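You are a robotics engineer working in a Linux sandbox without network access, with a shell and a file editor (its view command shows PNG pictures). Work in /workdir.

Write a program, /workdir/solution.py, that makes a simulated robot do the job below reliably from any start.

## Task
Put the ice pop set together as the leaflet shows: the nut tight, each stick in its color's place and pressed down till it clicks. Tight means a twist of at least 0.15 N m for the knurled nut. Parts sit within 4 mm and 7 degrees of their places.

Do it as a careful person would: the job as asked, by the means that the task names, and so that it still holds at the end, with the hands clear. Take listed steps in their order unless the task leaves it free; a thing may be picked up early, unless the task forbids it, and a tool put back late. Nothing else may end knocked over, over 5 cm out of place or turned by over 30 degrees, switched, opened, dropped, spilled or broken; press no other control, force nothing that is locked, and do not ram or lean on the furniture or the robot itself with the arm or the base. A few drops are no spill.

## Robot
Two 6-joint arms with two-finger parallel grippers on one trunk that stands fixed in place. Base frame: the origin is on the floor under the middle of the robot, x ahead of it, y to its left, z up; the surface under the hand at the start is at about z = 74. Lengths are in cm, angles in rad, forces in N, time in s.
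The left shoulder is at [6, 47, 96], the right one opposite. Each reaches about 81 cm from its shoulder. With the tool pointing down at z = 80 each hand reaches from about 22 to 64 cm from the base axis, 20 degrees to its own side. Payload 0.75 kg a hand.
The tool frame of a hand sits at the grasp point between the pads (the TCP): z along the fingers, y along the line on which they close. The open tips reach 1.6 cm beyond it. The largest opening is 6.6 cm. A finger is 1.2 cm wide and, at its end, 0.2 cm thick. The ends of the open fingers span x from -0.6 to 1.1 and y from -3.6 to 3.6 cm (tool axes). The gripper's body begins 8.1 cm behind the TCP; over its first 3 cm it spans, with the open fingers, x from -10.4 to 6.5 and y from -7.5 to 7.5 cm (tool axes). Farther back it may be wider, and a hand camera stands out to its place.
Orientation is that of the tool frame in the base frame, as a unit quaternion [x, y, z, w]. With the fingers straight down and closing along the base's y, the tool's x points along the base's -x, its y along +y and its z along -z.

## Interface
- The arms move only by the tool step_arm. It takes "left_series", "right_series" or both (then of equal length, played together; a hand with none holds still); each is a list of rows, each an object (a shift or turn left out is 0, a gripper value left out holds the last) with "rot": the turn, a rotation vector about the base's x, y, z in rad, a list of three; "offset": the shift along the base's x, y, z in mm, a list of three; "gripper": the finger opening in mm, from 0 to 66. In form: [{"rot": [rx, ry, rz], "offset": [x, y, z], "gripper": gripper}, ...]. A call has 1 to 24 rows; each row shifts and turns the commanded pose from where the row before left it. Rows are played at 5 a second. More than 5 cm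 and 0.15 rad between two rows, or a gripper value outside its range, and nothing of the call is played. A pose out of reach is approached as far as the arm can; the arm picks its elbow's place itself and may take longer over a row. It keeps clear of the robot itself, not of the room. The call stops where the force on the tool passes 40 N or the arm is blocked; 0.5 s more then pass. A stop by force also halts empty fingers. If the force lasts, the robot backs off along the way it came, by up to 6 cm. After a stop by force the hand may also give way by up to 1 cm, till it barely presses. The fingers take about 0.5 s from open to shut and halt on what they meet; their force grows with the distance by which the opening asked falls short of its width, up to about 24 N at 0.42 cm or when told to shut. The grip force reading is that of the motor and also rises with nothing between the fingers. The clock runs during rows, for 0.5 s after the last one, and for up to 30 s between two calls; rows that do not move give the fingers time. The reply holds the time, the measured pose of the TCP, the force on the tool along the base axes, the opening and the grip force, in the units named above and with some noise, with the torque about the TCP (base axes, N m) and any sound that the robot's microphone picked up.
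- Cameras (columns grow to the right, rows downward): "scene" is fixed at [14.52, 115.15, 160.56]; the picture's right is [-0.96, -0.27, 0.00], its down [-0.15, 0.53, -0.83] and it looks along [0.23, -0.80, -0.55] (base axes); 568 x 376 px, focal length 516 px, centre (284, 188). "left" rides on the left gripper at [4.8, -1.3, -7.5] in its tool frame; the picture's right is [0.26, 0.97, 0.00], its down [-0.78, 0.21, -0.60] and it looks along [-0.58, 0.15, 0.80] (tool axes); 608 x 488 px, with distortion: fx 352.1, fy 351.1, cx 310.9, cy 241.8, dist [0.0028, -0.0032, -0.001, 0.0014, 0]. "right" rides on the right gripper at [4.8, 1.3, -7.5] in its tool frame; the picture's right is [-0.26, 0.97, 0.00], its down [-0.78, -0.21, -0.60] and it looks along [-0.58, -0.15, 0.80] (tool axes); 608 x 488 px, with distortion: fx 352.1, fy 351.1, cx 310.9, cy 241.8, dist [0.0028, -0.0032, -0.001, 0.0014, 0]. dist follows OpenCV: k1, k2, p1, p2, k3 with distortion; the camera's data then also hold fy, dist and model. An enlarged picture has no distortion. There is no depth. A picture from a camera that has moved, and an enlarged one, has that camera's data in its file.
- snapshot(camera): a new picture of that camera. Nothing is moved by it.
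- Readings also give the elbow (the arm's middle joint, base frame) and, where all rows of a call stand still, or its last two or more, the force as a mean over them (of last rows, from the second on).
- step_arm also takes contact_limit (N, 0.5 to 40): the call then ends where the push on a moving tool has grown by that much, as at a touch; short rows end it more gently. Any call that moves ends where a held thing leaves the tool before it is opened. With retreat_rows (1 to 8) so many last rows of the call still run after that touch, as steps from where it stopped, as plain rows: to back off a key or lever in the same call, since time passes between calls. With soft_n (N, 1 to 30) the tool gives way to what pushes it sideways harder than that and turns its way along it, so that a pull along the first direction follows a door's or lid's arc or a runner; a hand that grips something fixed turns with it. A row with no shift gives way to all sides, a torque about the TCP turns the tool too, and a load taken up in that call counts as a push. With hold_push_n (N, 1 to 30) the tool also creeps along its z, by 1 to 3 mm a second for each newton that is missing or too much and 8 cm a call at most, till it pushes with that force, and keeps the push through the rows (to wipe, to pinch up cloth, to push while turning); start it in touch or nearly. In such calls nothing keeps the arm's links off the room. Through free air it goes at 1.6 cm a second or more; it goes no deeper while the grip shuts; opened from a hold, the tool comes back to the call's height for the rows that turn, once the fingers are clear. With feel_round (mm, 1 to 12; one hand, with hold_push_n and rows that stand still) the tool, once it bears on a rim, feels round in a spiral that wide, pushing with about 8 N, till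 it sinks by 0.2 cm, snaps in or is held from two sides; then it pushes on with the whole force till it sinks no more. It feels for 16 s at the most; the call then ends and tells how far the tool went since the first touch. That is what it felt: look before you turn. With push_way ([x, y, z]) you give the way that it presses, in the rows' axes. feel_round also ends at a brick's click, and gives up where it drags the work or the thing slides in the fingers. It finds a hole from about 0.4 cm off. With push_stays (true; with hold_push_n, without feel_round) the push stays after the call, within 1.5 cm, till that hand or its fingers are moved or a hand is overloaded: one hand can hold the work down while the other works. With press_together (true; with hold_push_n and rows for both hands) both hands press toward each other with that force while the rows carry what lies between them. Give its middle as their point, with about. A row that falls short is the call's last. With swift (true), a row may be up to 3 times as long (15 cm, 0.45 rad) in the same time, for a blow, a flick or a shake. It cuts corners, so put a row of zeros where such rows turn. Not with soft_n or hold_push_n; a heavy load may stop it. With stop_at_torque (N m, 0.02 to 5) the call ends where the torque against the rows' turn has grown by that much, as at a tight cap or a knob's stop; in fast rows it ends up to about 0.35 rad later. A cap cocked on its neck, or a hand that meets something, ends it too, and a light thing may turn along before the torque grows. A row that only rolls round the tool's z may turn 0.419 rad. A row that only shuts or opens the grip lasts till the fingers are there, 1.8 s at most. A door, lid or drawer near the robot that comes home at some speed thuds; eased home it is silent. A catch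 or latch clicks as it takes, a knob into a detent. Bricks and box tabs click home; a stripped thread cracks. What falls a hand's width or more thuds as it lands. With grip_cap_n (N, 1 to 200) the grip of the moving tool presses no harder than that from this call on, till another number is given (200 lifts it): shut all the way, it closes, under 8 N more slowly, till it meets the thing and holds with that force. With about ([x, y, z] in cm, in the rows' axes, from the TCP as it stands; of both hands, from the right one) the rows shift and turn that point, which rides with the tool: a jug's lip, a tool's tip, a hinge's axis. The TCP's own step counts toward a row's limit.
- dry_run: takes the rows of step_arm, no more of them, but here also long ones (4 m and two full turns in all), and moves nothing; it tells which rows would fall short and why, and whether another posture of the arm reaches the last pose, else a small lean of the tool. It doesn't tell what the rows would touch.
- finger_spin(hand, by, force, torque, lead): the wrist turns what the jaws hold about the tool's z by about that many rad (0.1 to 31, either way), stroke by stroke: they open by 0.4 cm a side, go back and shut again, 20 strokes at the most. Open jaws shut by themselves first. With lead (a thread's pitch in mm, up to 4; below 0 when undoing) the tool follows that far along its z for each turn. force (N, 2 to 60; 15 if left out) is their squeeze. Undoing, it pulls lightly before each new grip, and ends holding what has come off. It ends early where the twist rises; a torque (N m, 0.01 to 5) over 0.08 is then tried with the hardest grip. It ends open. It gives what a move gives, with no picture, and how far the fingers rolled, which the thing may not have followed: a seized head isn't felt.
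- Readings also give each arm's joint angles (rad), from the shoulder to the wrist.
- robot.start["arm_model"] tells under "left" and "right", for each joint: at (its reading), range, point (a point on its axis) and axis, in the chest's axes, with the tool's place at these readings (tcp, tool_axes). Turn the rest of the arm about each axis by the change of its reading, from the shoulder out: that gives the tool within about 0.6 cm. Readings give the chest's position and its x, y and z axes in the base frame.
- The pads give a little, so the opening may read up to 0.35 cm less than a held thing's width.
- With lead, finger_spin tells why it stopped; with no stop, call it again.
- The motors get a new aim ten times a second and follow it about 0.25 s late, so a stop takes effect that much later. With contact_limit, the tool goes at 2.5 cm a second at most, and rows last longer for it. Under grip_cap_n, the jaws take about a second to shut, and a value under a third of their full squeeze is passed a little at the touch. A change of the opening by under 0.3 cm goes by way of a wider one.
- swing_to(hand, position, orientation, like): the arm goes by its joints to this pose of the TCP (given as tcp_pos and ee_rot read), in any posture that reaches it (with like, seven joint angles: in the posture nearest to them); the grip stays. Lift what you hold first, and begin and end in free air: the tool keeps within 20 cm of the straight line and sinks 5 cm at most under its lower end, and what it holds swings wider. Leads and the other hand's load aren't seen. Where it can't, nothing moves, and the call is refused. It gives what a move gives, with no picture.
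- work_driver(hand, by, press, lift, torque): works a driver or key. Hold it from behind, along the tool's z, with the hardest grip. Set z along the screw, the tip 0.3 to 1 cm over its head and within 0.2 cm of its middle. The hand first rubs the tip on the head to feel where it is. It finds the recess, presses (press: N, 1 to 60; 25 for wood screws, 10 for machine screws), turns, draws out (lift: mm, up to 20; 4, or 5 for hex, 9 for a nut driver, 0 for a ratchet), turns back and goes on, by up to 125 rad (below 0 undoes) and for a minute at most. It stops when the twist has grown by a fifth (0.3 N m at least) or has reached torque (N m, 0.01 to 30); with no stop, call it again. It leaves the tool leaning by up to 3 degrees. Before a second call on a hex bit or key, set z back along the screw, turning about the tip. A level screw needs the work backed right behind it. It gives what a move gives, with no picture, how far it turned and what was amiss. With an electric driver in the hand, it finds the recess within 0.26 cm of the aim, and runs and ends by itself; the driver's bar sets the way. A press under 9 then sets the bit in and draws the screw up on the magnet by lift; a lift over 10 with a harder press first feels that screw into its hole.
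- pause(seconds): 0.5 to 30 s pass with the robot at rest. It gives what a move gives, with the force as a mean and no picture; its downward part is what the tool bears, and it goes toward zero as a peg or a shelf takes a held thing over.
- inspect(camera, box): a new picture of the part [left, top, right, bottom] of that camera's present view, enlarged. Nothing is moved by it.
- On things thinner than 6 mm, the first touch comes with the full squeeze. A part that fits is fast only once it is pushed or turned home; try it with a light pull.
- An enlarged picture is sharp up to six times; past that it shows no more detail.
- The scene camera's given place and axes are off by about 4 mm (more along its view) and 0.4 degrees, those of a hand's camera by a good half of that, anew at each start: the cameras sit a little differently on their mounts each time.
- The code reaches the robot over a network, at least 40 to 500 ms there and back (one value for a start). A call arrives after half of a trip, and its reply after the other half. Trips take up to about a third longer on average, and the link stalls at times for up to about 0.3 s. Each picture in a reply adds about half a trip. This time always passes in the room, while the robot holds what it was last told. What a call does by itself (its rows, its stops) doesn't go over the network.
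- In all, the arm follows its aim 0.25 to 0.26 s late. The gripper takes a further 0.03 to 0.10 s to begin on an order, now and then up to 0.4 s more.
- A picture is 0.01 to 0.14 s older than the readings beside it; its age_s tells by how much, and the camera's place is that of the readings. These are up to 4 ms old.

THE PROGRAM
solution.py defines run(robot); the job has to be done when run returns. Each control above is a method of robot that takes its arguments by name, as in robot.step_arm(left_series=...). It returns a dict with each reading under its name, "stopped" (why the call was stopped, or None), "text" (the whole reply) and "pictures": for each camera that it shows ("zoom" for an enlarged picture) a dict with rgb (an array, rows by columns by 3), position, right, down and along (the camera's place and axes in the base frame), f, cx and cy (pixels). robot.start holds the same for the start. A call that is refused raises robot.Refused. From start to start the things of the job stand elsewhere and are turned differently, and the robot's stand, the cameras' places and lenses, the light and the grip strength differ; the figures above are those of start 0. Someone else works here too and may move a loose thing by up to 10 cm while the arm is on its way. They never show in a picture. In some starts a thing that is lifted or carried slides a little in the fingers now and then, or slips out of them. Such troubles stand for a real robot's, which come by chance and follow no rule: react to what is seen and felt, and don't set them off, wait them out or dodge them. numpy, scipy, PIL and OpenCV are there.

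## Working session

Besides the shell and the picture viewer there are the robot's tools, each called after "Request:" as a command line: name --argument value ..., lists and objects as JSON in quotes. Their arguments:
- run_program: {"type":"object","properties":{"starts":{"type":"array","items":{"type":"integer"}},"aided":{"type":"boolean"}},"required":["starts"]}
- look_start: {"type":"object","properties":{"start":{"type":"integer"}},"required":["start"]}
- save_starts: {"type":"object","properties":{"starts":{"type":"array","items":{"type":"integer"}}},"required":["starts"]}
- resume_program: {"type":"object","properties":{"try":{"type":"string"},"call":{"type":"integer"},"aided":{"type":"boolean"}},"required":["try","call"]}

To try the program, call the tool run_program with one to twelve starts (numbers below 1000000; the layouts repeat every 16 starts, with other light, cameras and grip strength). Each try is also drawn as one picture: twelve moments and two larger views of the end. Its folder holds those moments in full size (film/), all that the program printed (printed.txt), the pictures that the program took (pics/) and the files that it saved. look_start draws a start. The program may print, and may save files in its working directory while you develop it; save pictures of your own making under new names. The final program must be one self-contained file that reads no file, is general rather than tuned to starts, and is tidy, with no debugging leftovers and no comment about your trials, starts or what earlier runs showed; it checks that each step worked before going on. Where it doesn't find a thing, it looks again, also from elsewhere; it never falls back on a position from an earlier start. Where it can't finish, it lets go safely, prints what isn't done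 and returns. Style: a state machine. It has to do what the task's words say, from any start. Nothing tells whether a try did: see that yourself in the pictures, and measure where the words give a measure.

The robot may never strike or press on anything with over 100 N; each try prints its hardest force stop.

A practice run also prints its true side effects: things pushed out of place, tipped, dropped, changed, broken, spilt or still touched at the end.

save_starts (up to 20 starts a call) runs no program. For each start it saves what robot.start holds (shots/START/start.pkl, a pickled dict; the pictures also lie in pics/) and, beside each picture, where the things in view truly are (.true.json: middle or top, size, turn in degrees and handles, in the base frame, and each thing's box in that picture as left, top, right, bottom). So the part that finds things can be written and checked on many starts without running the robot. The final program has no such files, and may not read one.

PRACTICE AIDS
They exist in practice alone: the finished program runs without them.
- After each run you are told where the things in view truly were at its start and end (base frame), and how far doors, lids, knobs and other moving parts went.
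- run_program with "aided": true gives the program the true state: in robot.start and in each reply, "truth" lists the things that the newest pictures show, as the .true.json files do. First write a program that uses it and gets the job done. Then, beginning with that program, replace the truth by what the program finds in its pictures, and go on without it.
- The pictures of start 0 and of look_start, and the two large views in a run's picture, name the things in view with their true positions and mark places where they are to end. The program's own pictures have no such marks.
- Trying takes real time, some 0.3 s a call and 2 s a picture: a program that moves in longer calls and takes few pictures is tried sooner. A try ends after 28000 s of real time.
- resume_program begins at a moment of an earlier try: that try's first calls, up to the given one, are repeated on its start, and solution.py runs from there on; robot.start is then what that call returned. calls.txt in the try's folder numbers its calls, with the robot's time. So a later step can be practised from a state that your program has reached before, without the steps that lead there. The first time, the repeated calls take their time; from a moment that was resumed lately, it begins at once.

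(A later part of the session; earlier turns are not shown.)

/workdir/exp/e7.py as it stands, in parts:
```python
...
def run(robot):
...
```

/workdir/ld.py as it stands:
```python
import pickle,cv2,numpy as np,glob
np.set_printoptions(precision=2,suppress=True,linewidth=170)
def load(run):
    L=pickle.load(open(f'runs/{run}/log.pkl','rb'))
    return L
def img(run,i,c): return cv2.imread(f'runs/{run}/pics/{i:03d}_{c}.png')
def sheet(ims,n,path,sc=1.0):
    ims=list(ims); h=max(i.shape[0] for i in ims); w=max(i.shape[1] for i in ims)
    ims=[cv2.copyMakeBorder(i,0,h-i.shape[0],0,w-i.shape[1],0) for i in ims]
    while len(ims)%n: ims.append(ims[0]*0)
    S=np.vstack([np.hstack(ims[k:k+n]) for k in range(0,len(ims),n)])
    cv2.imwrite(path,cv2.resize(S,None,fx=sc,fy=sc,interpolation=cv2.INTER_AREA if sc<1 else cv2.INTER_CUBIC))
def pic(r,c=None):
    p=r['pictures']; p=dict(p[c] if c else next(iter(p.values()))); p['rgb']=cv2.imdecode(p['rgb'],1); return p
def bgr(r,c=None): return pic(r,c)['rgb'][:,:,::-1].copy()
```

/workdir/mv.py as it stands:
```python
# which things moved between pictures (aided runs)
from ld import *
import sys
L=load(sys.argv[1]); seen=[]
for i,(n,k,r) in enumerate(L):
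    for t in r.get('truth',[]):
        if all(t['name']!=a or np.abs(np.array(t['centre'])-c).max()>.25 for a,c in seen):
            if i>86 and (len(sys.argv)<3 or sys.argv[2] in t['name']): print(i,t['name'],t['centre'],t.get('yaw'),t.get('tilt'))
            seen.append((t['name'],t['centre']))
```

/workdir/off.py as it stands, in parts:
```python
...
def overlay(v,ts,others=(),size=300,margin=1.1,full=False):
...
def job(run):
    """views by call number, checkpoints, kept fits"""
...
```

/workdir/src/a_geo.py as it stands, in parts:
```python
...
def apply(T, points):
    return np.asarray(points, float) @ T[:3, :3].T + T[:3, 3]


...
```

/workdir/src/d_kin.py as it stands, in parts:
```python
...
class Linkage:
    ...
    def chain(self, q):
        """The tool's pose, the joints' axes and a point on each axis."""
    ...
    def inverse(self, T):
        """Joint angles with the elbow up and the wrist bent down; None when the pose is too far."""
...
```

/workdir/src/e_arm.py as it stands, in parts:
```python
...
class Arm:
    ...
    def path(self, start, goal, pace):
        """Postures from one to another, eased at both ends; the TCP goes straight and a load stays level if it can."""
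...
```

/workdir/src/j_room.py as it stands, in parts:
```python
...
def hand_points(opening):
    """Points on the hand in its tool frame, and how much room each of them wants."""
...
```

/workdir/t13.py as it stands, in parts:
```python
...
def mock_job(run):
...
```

Request:
resume_program --try "016_start7" --call 252

```text
start 7: the program ran to its end; ended at 559 s after 35 calls; force stops 0; side effects: pop nut is still touched; picture: runs/017_start7/film.png
truly, at the start (base frame, cm): ice pop stand middle [44.6, 5.9, 78.3], turned 117.0 degrees; slotted frame middle [51.4, 34.0, 77.2], turned -90.0 degrees; ice pop mold middle [28.5, 37.9, 78.4], turned -123.0 degrees; ice pop mold middle [28.2, 46.7, 78.4], turned -7.0 degrees; ice pop mold middle [27.1, 27.6, 75.5], turned 33.0 degrees; ice pop mold middle [35.5, 49.4, 78.4], turned -105.0 degrees; ice pop mold middle [40.6, 34.0, 78.9], turned -90.0 degrees; ice pop mold middle [60.4, 9.7, 78.4], turned -52.0 degrees; knurled nut middle [36.9, -14.6, 75.3], turned -15.0 degrees; blue pop stick middle [57.7, -28.0, 75.8], turned -83.0 degrees; purple pop stick middle [65.2, -22.9, 76.8], turned -1.0 degrees; pink pop stick middle [42.4, -40.0, 75.8], turned -59.0 degrees; pink pop stick middle [32.7, -29.9, 76.8], turned -67.0 degrees; purple pop stick middle [58.2, -16.1, 76.8], turned 91.0 degrees; blue pop stick middle [27.3, -11.8, 76.8], turned 100.0 degrees; stick drying board middle [43.6, -22.0, 77.2], turned -90.0 degrees
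truly, at the end (base frame, cm): ice pop stand middle [33.3, 68.6, 78.3], turned -88.0 degrees; slotted frame middle [33.3, 68.5, 82.4], turned 92.0 degrees; ice pop mold middle [28.5, 37.9, 78.4], turned -123.0 degrees; ice pop mold middle [28.2, 46.7, 78.4], turned -7.0 degrees; ice pop mold middle [27.1, 27.6, 75.5], turned 33.0 degrees; ice pop mold middle [35.5, 49.4, 78.4], turned -105.0 degrees; ice pop mold middle [40.6, 34.0, 78.9], turned -90.0 degrees; ice pop mold middle [60.4, 9.7, 78.4], turned -52.0 degrees; blue pop stick middle [57.7, -28.0, 75.8], turned -83.0 degrees; purple pop stick middle [65.2, -22.9, 76.8], turned -1.0 degrees; pink pop stick middle [42.4, -40.0, 75.8], turned -59.0 degrees; pink pop stick middle [32.7, -29.9, 76.8], turned -67.0 degrees; purple pop stick middle [58.2, -16.1, 76.8], turned 91.0 degrees; blue pop stick middle [27.3, -11.8, 76.8], turned 100.0 degrees; pink ice cream ball middle [57.6, 64.0, 77.1], turned -20.0 degrees; stand pillar middle [56.6, 55.2, 78.9], turned -90.0 degrees
at 445.4 [ 0.16  0.07 -0.01] [-2.1, -0.2, 0.7] 2.23 None 
feel 463.0 [ 0.75  0.32 -1.57] [-1.3, -1.4, 1.3] 2.21 stopped in row 3 (left hand): it sank and bears again, or is held from two sides; the commanded pose is now the measured one the left tool went since the first touch: [0.25, -0.02, -0.85] | stopped in row 3 (left hand): it sank and bears again, or is held from two sides; the commanded pose is now the measured one
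still 464.1 [ 0.75  0.32 -1.55] [-1.4, -1.8, 2.0] 2.21 None 
at 469.1 [0.09 0.06 0.47] [-3.7, -2.3, -0.2] 2.21 None 
feel 481.6 [ 1.6  -0.36 -2.23] [1.9, 0.4, 5.1] 2.21 stopped in row 3 (left hand): it sank and bears again, or is held from two sides; the commanded pose is now the measured one the left tool went since the first touch: [0.85, -0.77, -0.62] | stopped in row 3 (left hand): it sank and bears again, or is held from two sides; the commanded pose is now the measured one
still 482.8 [ 1.63 -0.36 -2.21] [1.6, -1.2, 1.1] 2.21 None 
at 487.7 [-0.19  0.    0.04] [2.1, 2.1, 0.6] 2.21 None 
feel 506.4 [ 1.02  0.18 -2.76] [0.0, 0.2, 4.8] 2.12 stopped in row 3 (left hand): it sank and bears again, or is held from two sides; the commanded pose is now the measured one the left tool went since the first touch: [0.86, -0.08, -1.3] | stopped in row 3 (left hand): it sank and bears again, or is held from two sides; the commanded pose is now the measured one
still 507.6 [ 1.04  0.19 -2.75] [-0.2, -0.3, 2.5] 2.12 None 
at 512.5 [-0.2   0.2   0.18] [-0.4, -1.2, -0.1] 2.12 None 
feel 528.1 [-0.66  0.78 -2.75] [-2.4, -11.1, 12.7] 2.12 None the left tool went since the first touch: [-0.96, 0.11, -0.38]
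still 529.3 [-0.62  0.82 -2.76] [-2.4, -9.8, 11.7] 2.12 None 
at 534.2 [0.21 0.05 0.35] [2.2, 1.4, 0.2] 2.12 None 
feel 554.0 [ 0.08 -0.34 -3.82] [3.3, 9.4, 9.4] 2.11 None the left tool went since the first touch: [-0.24, -0.47, -0.18]
still 555.2 [ 0.07 -0.37 -3.83] [3.0, 9.3, 8.3] 2.11 None
```

Request:
resume_program --try "016_start4" --call 134

```text
start 4: the program ran to its end; ended at 328 s after 35 calls; force stops 0; side effects: pop frame is still touched; picture: runs/018_start4/film.png
truly, at the start (base frame, cm): ice pop stand middle [54.9, 0.3, 78.3], turned -85.0 degrees; slotted frame middle [56.4, 29.0, 77.2], turned -90.0 degrees; ice pop mold middle [40.5, 10.8, 78.4], turned 134.0 degrees; ice pop mold middle [36.1, 42.3, 78.4], turned -167.0 degrees; ice pop mold middle [34.6, -1.9, 78.4], turned -70.0 degrees; ice pop mold middle [46.9, 47.2, 78.4], turned -84.0 degrees; ice pop mold middle [33.4, 26.0, 78.4], turned -81.0 degrees; ice pop mold middle [41.5, 2.2, 78.4], turned 167.0 degrees; blue pop stick middle [35.3, -27.2, 75.7], turned 92.0 degrees; purple pop stick middle [49.0, -44.4, 76.8], turned 62.0 degrees; pink pop stick middle [65.8, -32.3, 75.8], turned -112.0 degrees; pink pop stick middle [42.1, -19.5, 77.3], turned -134.0 degrees; purple pop stick middle [66.0, -25.0, 75.8], turned 114.0 degrees; blue pop stick middle [43.7, -28.4, 76.3], turned -151.0 degrees; purple t-shirt middle [43.9, -55.7, 77.0], its own corners (two of the hem, then the upper outer ends) [[38.3, -63.6, 74.2], [36.1, -46.2, 74.5], [43.1, -49.1, 74.1], [43.9, -57.9, 74.1]], the middle of its top edge [45.6, -48.5, 74.2], 19% lying open; mold drying board middle [49.6, 29.0, 75.5], turned -90.0 degrees
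truly, at the end (base frame, cm): ice pop stand middle [40.0, 67.2, 78.3], turned 90.0 degrees; slotted frame middle [40.2, 66.2, 85.0], turned 90.0 degrees; ice pop mold middle [40.5, 10.8, 78.4], turned 134.0 degrees; ice pop mold middle [36.1, 42.3, 78.4], turned -167.0 degrees; ice pop mold middle [34.6, -1.9, 78.4], turned -70.0 degrees; ice pop mold middle [33.4, 26.0, 78.4], turned -81.0 degrees; ice pop mold middle [41.5, 2.2, 78.4], turned 167.0 degrees; blue pop stick middle [35.3, -27.2, 75.7], turned 92.0 degrees; purple pop stick middle [49.0, -44.4, 76.8], turned 62.0 degrees; pink pop stick middle [65.8, -32.3, 75.8], turned -112.0 degrees; pink pop stick middle [42.1, -19.5, 77.3], turned -134.0 degrees; purple pop stick middle [66.0, -25.0, 75.8], turned 114.0 degrees; blue pop stick middle [43.7, -28.4, 76.3], turned -151.0 degrees; pink ice cream ball middle [62.6, 59.0, 77.1], turned -20.0 degrees; stand pillar middle [61.6, 50.2, 78.9], turned -90.0 degrees; purple t-shirt middle [43.9, -55.7, 77.0], its own corners (two of the hem, then the upper outer ends) [[38.3, -63.6, 74.2], [36.1, -46.2, 74.5], [43.1, -49.1, 74.1], [43.9, -57.9, 74.1]], the middle of its top edge [45.6, -48.5, 74.2], 19% lying open
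at 238.4 [ 0.06  0.03 -0.19] [0.1, 0.4, -0.2] 4.19 None 
feel 241.1 [ 0.11  0.01 -1.38] [-1.5, -2.1, 3.3] 4.14 stopped in row 3 (left hand): it sank and bears again, or is held from two sides; the commanded pose is now the measured one the left tool went since the first touch: [-0.04, -0.03, -0.67] | stopped in row 3 (left hand): it sank and bears again, or is held from two sides; the commanded pose is now the measured one
still 242.2 [ 0.1   0.   -1.38] [-2.4, -1.4, 1.7] 4.14 None 
at 247.1 [0.2  0.09 0.45] [-3.7, -2.8, -0.4] 4.14 None 
feel 265.0 [ 0.9   0.98 -0.65] [-5.5, -0.8, 9.3] 4.14 None the left tool went since the first touch: [0.18, 0.6, -0.01]
still 266.2 [ 0.94  0.96 -0.65] [-4.6, -0.3, 9.1] 4.14 None 
at 271.1 [0.1  0.05 0.25] [0.5, 1.3, -1.2] 4.14 None 
feel 284.3 [ 0.08  1.16 -1.45] [-2.2, -2.7, 4.0] 4.14 stopped in row 3 (left hand): it sank and bears again, or is held from two sides; the commanded pose is now the measured one the left tool went since the first touch: [-0.56, 0.79, -0.78] | stopped in row 3 (left hand): it sank and bears again, or is held from two sides; the commanded pose is now the measured one
still 285.4 [ 0.08  1.15 -1.45] [-2.3, -1.7, 2.5] 4.14 None 
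at 290.3 [0.09 0.05 0.35] [-2.4, -2.0, -0.5] 4.14 None 
feel 303.7 [ 0.24  1.14 -1.74] [-2.9, -1.3, 7.6] 4.12 stopped in row 3 (left hand): it sank and bears again, or is held from two sides; the commanded pose is now the measured one the left tool went since the first touch: [-0.45, 0.72, -1.06] | stopped in row 3 (left hand): it sank and bears again, or is held from two sides; the commanded pose is now the measured one
still 304.9 [ 0.23  1.13 -1.73] [-1.9, -1.4, 3.8] 4.12 None 
at 309.8 [ 0.26 -0.08  0.35] [2.9, 0.8, -1.2] 4.12 None 
feel 322.5 [ 0.04  0.9  -1.17] [-5.3, -2.8, -1.3] 4.12 None the left tool went since the first touch: [-0.59, 0.79, -0.43]
still 323.7 [ 0.06  0.91 -1.18] [-4.0, -2.6, -0.3] 4.12 None
```

```bash
cd /workdir; grep -v "found\|stock" runs/016_start8/trace.txt | sed -n '2,34p' | cut -c1-200; for s in 2 5 7; do echo; python mv.py 016_start$s "pop stand" | head -8; done; grep -v "found\|stock" runs/016_start7/trace.txt | sed -n '2,8p' | cut -c1-200
```

```text
[84] STATE STAND clock 157.30 cpu 78.08
[84] seize stick pink [61.01 -1.59 76.71] right handle 1.16 tilt 26.16 then 41.03 cost 6.04 [0.  0.  3.5]
[87] locate stick pink 0.81 18.05 [-0.03  0.12  0.08 -0.01 -0.01  0.  ]
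[96] grip stick handle 1.16 1.16 [ 0.2  -0.1   0.07] [0.1  0.1  0.25] [ 0.03  0.03 -0.18  0.06 -0.18 -0.08]
[98] load stick 0.70 13.04 [ 6.31  0.03 -0.56  0.15 -0.12 -0.09] 1.11
[99] step_arm >> right hand out of reach, approached as far as the arm can: row 19 (row 19: the arm would meet the robot's body; short by 2.0 cm and 0.0 rad)
[100] step_arm >> right hand out of reach, approached as far as the arm can: row 1 (row 1: the arm would meet the robot's body; short by 1.2 cm and 0.017 rad)
[101] step_arm >> right hand out of reach, approached as far as the arm can: row 1 (row 1: the arm would meet the robot's body; short by 3.1 cm and 0.017 rad)
[102] step_arm >> right hand out of reach, approached as far as the arm can: row 1 (row 1: the arm would meet the robot's body; short by 3.0 cm and 0.017 rad)
[103] step_arm >> right hand out of reach, approached as far as the arm can: row 1 (row 1: the arm would meet the robot's body; short by 2.9 cm and 0.017 rad)
[104] step_arm >> right hand out of reach, approached as far as the arm can: row 1 (row 1: the arm would meet the robot's body; short by 2.9 cm and 0.017 rad)
[104] lower 0.80 [ 0.33  0.11 -0.07  0.01 -0.04 -4.99]
[105] step_arm >> right hand out of reach, approached as far as the arm can: row 1 (row 1: the arm would meet the robot's body; short by 1.0 cm and 0.017 rad)
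[105] put stick [37.46 -6.86 76.49] 5.74
[114] again stick 0.00 [0. 0. 0. 0. 0. 0.]
[114] TROUBLE the stick did not stay where it was put
[114] STATE RECOVER clock 239.10 cpu 83.78
[117] STATE SURVEY clock 247.60 cpu 83.84
[197] STATE STAND clock 394.50 cpu 96.17
[197] seize stand [52.2   5.04 78.41] left post 1.60 tilt 30.09 then 30.00 cost 1.14 [0.  0.  3.5]
[200] locate stand 0.78 79.90 [ 0.03  0.07  0.03  0.02 -0.01 -0.  ]
[205] grip stand post 1.60 1.52 [ 0.13 -0.   -0.12] [-0.08  0.01  0.1 ] [-0.34  0.15  0.03  0.01  0.15 -0.14]
[205] haul [0. 0. 0.] 62.51
[207] load at first 0.48
[207] load stand 0.48 50.75 [-0.72 -8.14 -0.6  -0.53  0.11 -0.19] 1.44
[211] step_arm >> stops so far: 1, the hardest at 40 N | stopped in row 2 (left hand): the force on the tool passed its limit at 40 N (the readings are from after the stop); the commanded pose is now 
[211] TROUBLE stopped in row 2 (left hand): the force on the tool passed its limit at 40 N (the readings are from after the stop); the commanded pose is now the measured one
[211] STATE RECOVER clock 437.70 cpu 97.50
[212] step_arm >> stops so far: 1, the hardest at 40 N
[213] swing_to >> stops so far: 1, the hardest at 40 N
[214] step_arm >> stops so far: 1, the hardest at 40 N
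[215] step_arm >> stops so far: 1, the hardest at 40 N
[216] step_arm >> stops so far: 1, the hardest at 40 N

93 ice pop stand [51.8, 5.9, 80.8] -11.0 1
95 ice pop stand [41.9, 52.8, 89.9] -75.0 1
96 ice pop stand [39.3, 64.7, 81.4] -90.0 1
97 ice pop stand [39.3, 64.7, 79.2] -90.0 1
98 ice pop stand [39.5, 64.7, 78.4] -89.0 0
106 ice pop stand [46.5, 69.7, 78.3] -86.0 0

132 ice pop stand [43.1, -4.8, 78.3] -91.0 0
133 ice pop stand [42.8, -4.5, 80.6] -91.0 1
135 ice pop stand [40.5, 42.3, 89.5] 32.0 1
136 ice pop stand [39.4, 64.6, 81.2] 90.0 0
137 ice pop stand [39.6, 64.6, 79.0] 90.0 0
138 ice pop stand [39.7, 64.9, 79.1] 90.0 0
139 ice pop stand [39.9, 64.9, 78.4] 90.0 0
147 ice pop stand [44.6, 62.8, 78.3] 90.0 0

178 ice pop stand [37.9, 6.6, 81.2] 116.0 1
180 ice pop stand [36.9, 56.3, 89.9] -122.0 1
181 ice pop stand [36.8, 69.1, 81.0] -90.0 1
182 ice pop stand [36.7, 69.0, 78.9] -90.0 1
183 ice pop stand [37.1, 69.2, 78.9] -90.0 1
184 ice pop stand [37.2, 69.1, 78.3] -90.0 0
264 ice pop stand [37.3, 69.4, 78.3] -90.0 0
[84] STATE STAND clock 128.10 cpu 77.63
[84] seize stand [44.39  6.19 78.37] left post 1.60 tilt 29.95 then 30.00 cost 0.51 [0.  0.  3.5]
[86] locate stand 0.04 53.23 [ 0.01  0.01 -2.03 -0.07  0.19  0.  ]
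[86] TROUBLE the stand is not where it was
[86] STATE RECOVER clock 162.40 cpu 78.20
[89] STATE SURVEY clock 169.40 cpu 78.26
[169] STATE STAND clock 288.80 cpu 86.77
```

```bash
cd /workdir; sed -n '96,108p;205,222p' runs/016_start8/calls.txt | tr '\n' ';'; grep -v "found\|stock\|stops so far: 1, the hardest at 40 N$" runs/016_start8/trace.txt | sed -n '29,36p' | cut -c1-200; grep -h "robot's body\|out of reach" runs/*/trace.txt | sed 's/.*(row/(row/' | sed 's/[0-9.]\+/N/g' | sort | uniq -c; grep -l "robot's body" runs/*/trace.txt
```

```text
96 209.4 s step_arm;97 211.5 s step_arm;98 211.9 s snapshot;99 216.8 s step_arm;100 217.8 s step_arm;101 218.9 s step_arm;102 219.9 s step_arm;103 221.0 s step_arm;104 222.1 s step_arm;105 223.2 s step_arm;106 224.4 s step_arm;107 226.5 s step_arm;108 226.8 s snapshot;205 421.9 s step_arm;206 424.3 s step_arm;207 424.7 s snapshot;208 431.2 s step_arm;209 434.9 s step_arm;210 436.3 s step_arm;211 437.7 s step_arm;212 439.9 s step_arm;213 440.9 s swing_to;214 443.4 s step_arm;215 444.9 s step_arm;216 446.1 s step_arm;217 447.4 s step_arm;218 449.5 s step_arm;219 450.7 s step_arm;220 452.8 s step_arm;221 453.1 s snapshot;222 456.8 s step_arm;[211] STATE RECOVER clock 437.70 cpu 97.50
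[217] lower 0.80 [-0.19  0.35  0.2   0.04  0.05 -0.16]
[218] put stand [39.5 71.  74. ] 0.38
[225] again stand 0.71 [ 0.12 -0.17  0.01  0.5  -0.09  0.1 ]
[226] STATE SURVEY clock 467.40 cpu 98.00
[306] STATE STAND clock 614.30 cpu 105.64
[306] STATE FRAME clock 614.30 cpu 105.64
[310] locate stand 0.75 161.24 [ 0.02 -0.01 -0.06 -0.01  0.02  0.01]
      7 (row N: the arm would meet the robot's body; short by N cm and N rad)
runs/016_start8/trace.txt
```

View /workdir/runs/016_start8/film.png

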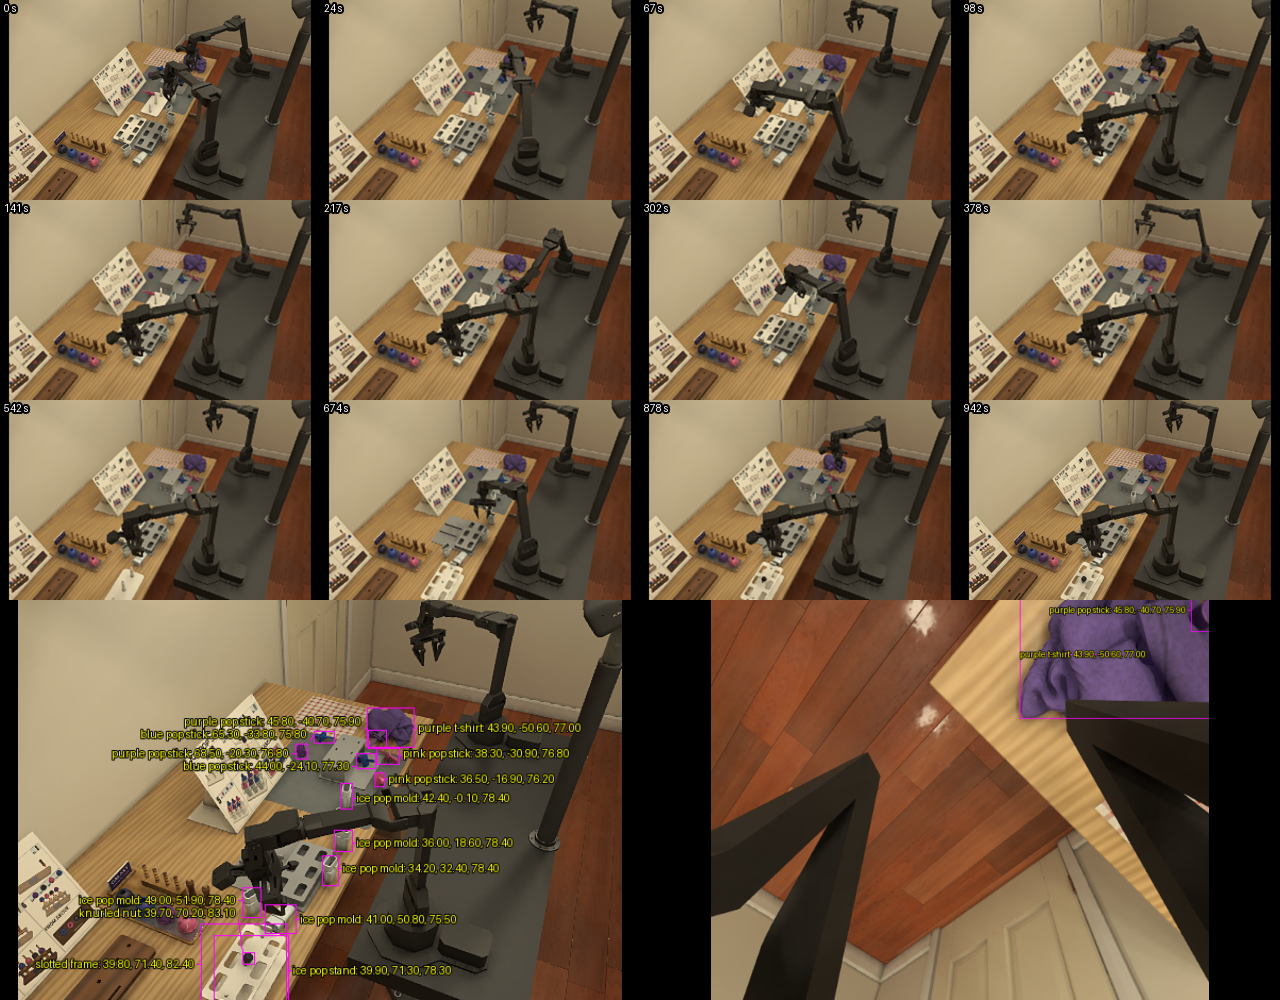

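```bash
cd /workdir; cat > /tmp/a.py <<'E'
import sys; sys.path.insert(0,'/workdir')
from t13 import *
import t13; t13.t0=0
J=mock_job('011_start8')
def pd(a,place):
    T=place@inv(a.in_hand); print(T, a.link.inverse(T), J.room.front); p=apply(T,hand_points(2.)[0]); print(p.min(0),p[p[:,0].argmin()], a.link.chain(a.link.inverse(T))[2][2:4]); raise SystemError
J.hands.put_down=pd
try: J.run(State.STAND)
except SystemError: pass
E
python /tmp/a.py
```

```text
  5s seize stick pink [61.  -1.6 76.7] right handle 1.2 tilt 26.1 then 41.0 cost 6.0 [0.  0.  3.5]
[[ 0.74 -0.15  0.66 34.4 ]
 [-0.2  -0.98  0.   -6.22]
 [ 0.64 -0.13 -0.75 76.29]
 [ 0.    0.    0.    1.  ]] [ 1.21  0.72  1.73 -1.11  0.75 -0.86] 29.5
[ 16.2  -13.94  74.6 ] [16.2  -9.04 90.93] [[ 14.58 -24.21 114.48]
 [ 21.29  -6.29  91.37]]
```

```bash
cd /workdir; grep "load stand" runs/01[46]*/trace.txt | cut -c6-130; grep -h -A1 "at first" runs/016*/trace.txt | cut -c1-120; grep -h "load stick\|meet" runs/016*/trace.txt | cut -c1-100 | awk 'NR%1==0' | head -58
```

```text
014_start0/trace.txt:[93] load stand 0.64 37.08 [ 0.26 -0.44 -0.02 -0.03  0.    0.1 ] 1.59
014_start1/trace.txt:[133] load stand 0.76 34.13 [-0.16 -0.97 -0.27 -0.15  0.11  0.07] 1.56
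014_start10/trace.txt:[93] load stand 0.68 42.25 [ 0.28 -0.53  0.11 -0.12 -0.03  0.03] 1.54
014_start11/trace.txt:[94] load stand 0.75 30.35 [ 0.35  0.63 -0.02 -0.02 -0.07  0.02] 1.50
014_start3/trace.txt:[136] load stand 0.59 34.62 [-1.4  -1.28  0.04 -0.3   0.19  0.26] 1.53
014_start9/trace.txt:[111] load stand 0.76 41.50 [-0.51 -1.05 -0.31 -0.16  0.04  0.01] 1.55
016_start0/trace.txt:[94] load stand 0.75 44.13 [-0.6   1.56 -0.45  0.32  0.12 -0.11] 1.52
016_start12/trace.txt:[94] load stand 0.82 41.70 [ 0.27  0.33  0.69 -0.05 -0.1  -0.02] 1.49
016_start13/trace.txt:[111] load stand 0.81 25.62 [ 0.22 -0.06  0.04 -0.05 -0.04 -0.01] 1.54
016_start2/trace.txt:[94] load stand 0.71 32.36 [-1.38  0.47 -0.17 -0.12  0.15  0.17] 1.55
016_start4/trace.txt:[98] load stand 0.64 36.14 [ 0.39 -1.35 -0.1  -0.02 -0.05  0.13] 1.49
016_start5/trace.txt:[134] load stand 0.75 47.73 [ 0.13 -0.83 -0.3  -0.03 -0.04  0.04] 1.55
016_start7/trace.txt:[179] load stand 0.74 31.04 [-0.4  -0.18 -0.1   0.04  0.1  -0.02] 1.53
016_start8/trace.txt:[207] load stand 0.48 50.75 [-0.72 -8.14 -0.6  -0.53  0.11 -0.19] 1.44
[883] load at first 0.33
[883] load stick 0.33 13.96 [ 2.16 -1.04  1.06  0.01 -0.15  0.01] 0.17
--
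[207] load at first 0.48
[207] load stand 0.48 50.75 [-0.72 -8.14 -0.6  -0.53  0.11 -0.19] 1.44
[374] load stick 0.75 12.97 [ 0.37 -0.35  0.6  -0.08  0.04 -0.04] 0.22
[377] load stick 0.69 12.65 [ 1.67  0.3   0.79 -0.13 -0.08  0.02] 0.22
[380] meet 0.69 [ 3.86 -0.39 -0.47 -0.16  0.34 -0.12]
[391] load stick 0.64 9.18 [ 0.81 -4.61 -0.05  0.12 -0.09  0.29] 1.09
[394] load stick 0.68 9.24 [ 2.45 -0.43  0.59 -0.04  0.06  0.03] 1.09
[412] load stick 0.75 15.69 [1.41 1.57 0.96 0.03 0.03 0.01] 0.99
[414] load stick 0.84 15.69 [ 0.54 -0.02 -0.1   0.    0.01 -0.02] 0.99
[416] meet 0.85 [-0.07  0.38  0.31 -0.    0.01 -0.02]
[424] load stick 0.75 9.18 [ 0.03 -1.38  0.62  0.02  0.08  0.01] 1.09
[427] load stick 0.75 9.18 [ 1.94  0.55 -0.69 -0.07 -0.1   0.07] 1.09
[448] load stick 0.64 12.89 [ 1.51  0.15  0.64  0.04  0.02 -0.02] 0.22
[451] load stick 0.67 14.41 [ 0.71 -0.22  0.44 -0.12 -0.11  0.03] 0.22
[454] meet 0.62 [ 5.38  0.24 -0.36 -0.15  0.36 -0.05]
[462] load stick 0.64 9.30 [ 0.9  -5.86  0.39 -0.02 -0.08  0.17] 1.12
[465] load stick 0.70 9.53 [ 1.65  0.06  0.83 -0.02  0.15 -0.01] 1.12
[487] load stick 0.64 11.60 [ 1.78  0.06  0.3  -0.11  0.05 -0.08] 0.22
[490] load stick 0.55 11.50 [ 1.56 -2.17  0.23 -0.03 -0.1   0.04] 0.22
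[493] meet 0.66 [-1.83 -2.33 -0.56 -0.09  0.05 -0.35]
[501] load stick 0.63 9.20 [ 1.56  0.78 -0.48 -0.04 -0.01 -0.03] 1.11
[504] load stick 0.65 10.05 [0.63 2.2  0.87 0.2  0.02 0.14] 1.11
[526] load stick 0.74 25.71 [-0.28  3.91  0.1  -0.02  0.02 -0.06] 0.82
[530] load stick 0.74 26.06 [ 0.33  1.62 -0.71  0.09  0.02  0.2 ] 0.81
[532] meet 0.68 [-1.    0.12  1.96 -0.08  0.07 -0.03]
[539] load stick 0.63 9.65 [ 2.1  -2.35  0.74  0.08  0.09  0.25] 1.10
[542] load stick 0.68 9.88 [-0.5   1.27 -0.09 -0.14 -0.1   0.57] 1.10
[563] load stick 0.70 25.35 [-0.24  2.71 -0.4  -0.04  0.07 -0.03] 0.80
[584] load stick 0.66 12.84 [ 1.18  1.08  1.08 -0.03  0.07  0.01] 0.21
[587] load stick 0.59 13.46 [ 1.49  0.31  0.67 -0.06 -0.12 -0.12] 0.21
[590] meet 0.64 [ 4.34 -0.97 -1.64 -0.18  0.53 -0.26]
[598] load stick 0.69 9.13 [ 1.55 -7.12  1.01  0.04 -0.07  0.44] 1.14
[601] load stick 0.70 9.07 [ 0.81  0.41 -0.38 -0.02  0.06  0.1 ] 1.14
[616] load stick 0.71 8.55 [-0.6  -4.17  0.02 -0.19 -0.01 -0.4 ] 1.14
[432] load stick 0.62 12.56 [ 2.26  1.66  0.71 -0.05 -0.05  0.12] 0.22
[435] load stick 0.63 12.58 [ 0.85  0.02  0.13  0.12 -0.    0.01] 0.22
[438] meet 0.59 [-0.06 -1.12 -4.53  0.08  0.17 -0.1 ]
[446] load stick 0.72 9.06 [ 1.15 -6.01 -0.54  0.08  0.08  0.23] 1.09
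[449] load stick 0.69 9.38 [ 0.77  2.19  0.22 -0.08 -0.04  0.12] 1.09
[469] load stick 0.73 16.48 [ 0.76  3.13 -0.31  0.01 -0.09 -0.04] 1.01
[473] load stick 0.78 16.47 [0.81 0.21 0.53 0.01 0.03 0.05] 1.00
[475] meet 0.84 [-1.06 -2.57 -2.65  0.02  0.01 -0.01]
[486] load stick 0.77 9.28 [ 1.09 -1.19  0.37 -0.16  0.02  0.11] 1.10
[489] load stick 0.72 9.87 [ 0.85 -0.47 -0.19  0.04  0.    0.16] 1.10
[506] load stick 0.70 4.39 [-0.59 -0.29 -0.24 -0.24  0.06  0.  ] 0.21
[509] load stick 0.73 4.39 [ 0.92  0.07 -0.18  0.05 -0.02  0.06] 0.21
[512] meet 0.76 [-0.2   0.53 -2.34 -0.11  0.5  -0.1 ]
[519] load stick 0.76 9.16 [ 2.14 -0.5  -0.68 -0.25 -0.02  0.41] 1.12
[522] load stick 0.75 9.54 [0.7  0.42 0.18 0.04 0.03 0.07] 1.12
[540] load stick 0.74 6.34 [ 0.47  2.87  0.29  0.03 -0.05 -0.13] 0.21
[542] load stick 0.70 6.34 [-0.23  1.37  0.13  0.01  0.03  0.04] 0.21
[545] meet 0.80 [ 5.24  2.1  -2.    0.05  0.17 -0.02]
[554] load stick 0.74 9.32 [ 3.78  0.13 -0.01 -0.14  0.04  0.02] 1.11
[557] load stick 0.73 9.33 [-0.17 -1.59  0.37  0.04 -0.09  0.01] 1.11
[579] load stick 0.68 7.10 [-0.58  3.32  0.52  0.    0.06  0.1 ] 0.22
[582] load stick 0.75 6.59 [ 0.06 -0.97 -0.35 -0.1  -0.03  0.07] 0.22
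[585] meet 0.72 [ 3.59 -0.59 -2.04  0.13  0.28  0.02]
[592] load stick 0.67 9.31 [ 1.69 -2.38  0.03 -0.01  0.05  0.01] 1.11
[595] load stick 0.65 9.32 [ 0.46  2.13  0.07 -0.03 -0.04  0.09] 1.11
[613] load stick 0.75 12.70 [-0.97  0.48 -1.2  -0.08  0.04  0.05] 1.08
```

```bash
cd /workdir; grep -h "check " runs/016_start0/trace.txt runs/016_start12/trace.txt | cut -c1-100; for s in 0 5 12; do grep -h "stock" runs/016_start$s/trace.txt | tail -17 | awk '{printf "%s %s, ", $3, $(NF-1)} END{print ""}'; done; cat > /tmp/a.py <<'E'
import sys; sys.path.insert(0,'/workdir')
from off import *
ims=[]
for run in ('016_start0','016_start4','016_start13'):
    g,V,P,K=job(run)
    for i,w,ts in K:
        if ts[0].name=='nut' and w in('locate','load','nut height') and i in V.calls: ims.append(overlay(V[i],ts,margin=1.6,size=250))
sheet(ims[:18],6,'v/a.png')
E
python /tmp/a.py
```

```text
[633] check stand 0.72 97.86 [-0.19 -0.19 -0.08 -0.01  0.03  0.15]
[633] check frame 0.70 181.75 [-0.25  0.15 -0.01  0.    0.02 -0.01]
[633] check nut 0.73 38.22 [ 1.96 -1.69  0.13 -0.04  0.03  0.13]
[633] check mold 0.54 46.73 [ 1.37 -2.24 -0.07  0.2   0.12 -0.09]
[633] check mold 0.40 63.56 [ 0.66 -0.66 -0.53  0.06 -0.07  0.1 ]
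[633] check mold 0.51 28.34 [ 1.3   0.05  0.81  0.04  0.2  -0.36]
[633] check mold 0.49 50.77 [ 1.26  2.68 -0.38 -0.2   0.19  0.12]
[633] check mold 0.35 33.23 [ 0.02 -1.   -0.47  0.12 -0.   -0.21]
[633] check mold 0.50 31.25 [-2.39  0.56  0.29 -0.1  -0.31 -0.24]
[633] check stick 0.85 39.69 [-0.28 -0.4   0.25  0.06  0.08  0.07]
[633] check stick 0.80 59.25 [-0.78  0.15  0.39  0.1  -0.14  0.11]
[633] check stick 0.71 55.36 [ 0.87 -0.11 -0.52  0.05  0.01  0.06]
[633] check stick 0.73 58.98 [-0.82  0.03 -0.02  0.08  0.06  0.07]
[633] check stick 0.77 58.83 [-0.38  0.36  0.37  0.1  -0.11  0.03]
[633] check stick 0.83 48.52 [ 1.12  0.67 -0.16  0.12 -0.07  0.09]
[670] check stand 0.69 98.16 [-0.19 -0.18  0.03  0.05 -0.11  0.08]
[670] check frame 0.71 178.27 [-0.18 -0.26 -0.   -0.03 -0.   -0.02]
[670] check nut 0.77 35.81 [-0.67 -1.43  0.17  0.02 -0.06  0.1 ]
[670] check mold 0.49 57.71 [-1.76  2.06  0.69 -0.29 -0.23 -0.06]
[670] check mold 0.41 62.66 [ 0.74  1.29  1.46 -0.22  0.08  0.1 ]
[670] check mold 0.49 51.75 [ 0.51 -0.17  1.08 -0.07  0.07  0.05]
[670] check mold 0.42 46.16 [-0.14  0.84 -1.11  0.    0.04  0.15]
[670] check mold 0.47 54.61 [ 1.27  1.03 -0.97 -0.22  0.09  0.17]
[670] check mold 0.55 42.01 [ 0.02 -1.14 -0.56  0.13  0.18  0.17]
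[670] check stick 0.82 55.11 [ 1.46 -0.93 -0.1   0.09  0.08  0.  ]
[670] check stick 0.80 58.26 [ 1.55 -0.07  0.21 -0.15  0.04  0.02]
[670] check stick 0.76 50.05 [ 1.26  0.82  0.46 -0.02  0.05  0.11]
[670] check stick 0.78 53.77 [ 0.95 -0.81 -0.27  0.12  0.01  0.03]
[670] check stick 0.81 58.23 [ 0.44  0.2  -0.06 -0.11 -0.11  0.05]
[670] check stick 0.84 48.29 [0.24 1.95 0.84 0.15 0.05 0.15]
stand 0.70, frame 0.61, mold 0.44, mold 0.52, mold 0.56, mold 0.59, mold 0.58, mold 0.55, mold 0.64, stick 0.70, stick 0.69, stick 0.73, stick 0.76, stick 0.81, stick 0.65, stick 0.74, nut 0.72, 
frame 0.64, mold 0.59, mold 0.60, mold 0.59, mold 0.60, mold 0.55, mold 0.65, stick 0.68, stick 0.77, stick 0.80, stick 0.79, stick 0.84, stick 0.71, stick 0.77, nut 0.78, stand 0.72, mold 0.62, 
stand 0.65, frame 0.60, mold 0.46, mold 0.47, mold 0.54, mold 0.51, mold 0.59, mold 0.65, stick 0.72, stick 0.71, stick 0.65, stick 0.76, stick 0.69, stick 0.82, stick 0.68, nut 0.79, mold 0.47, 
```

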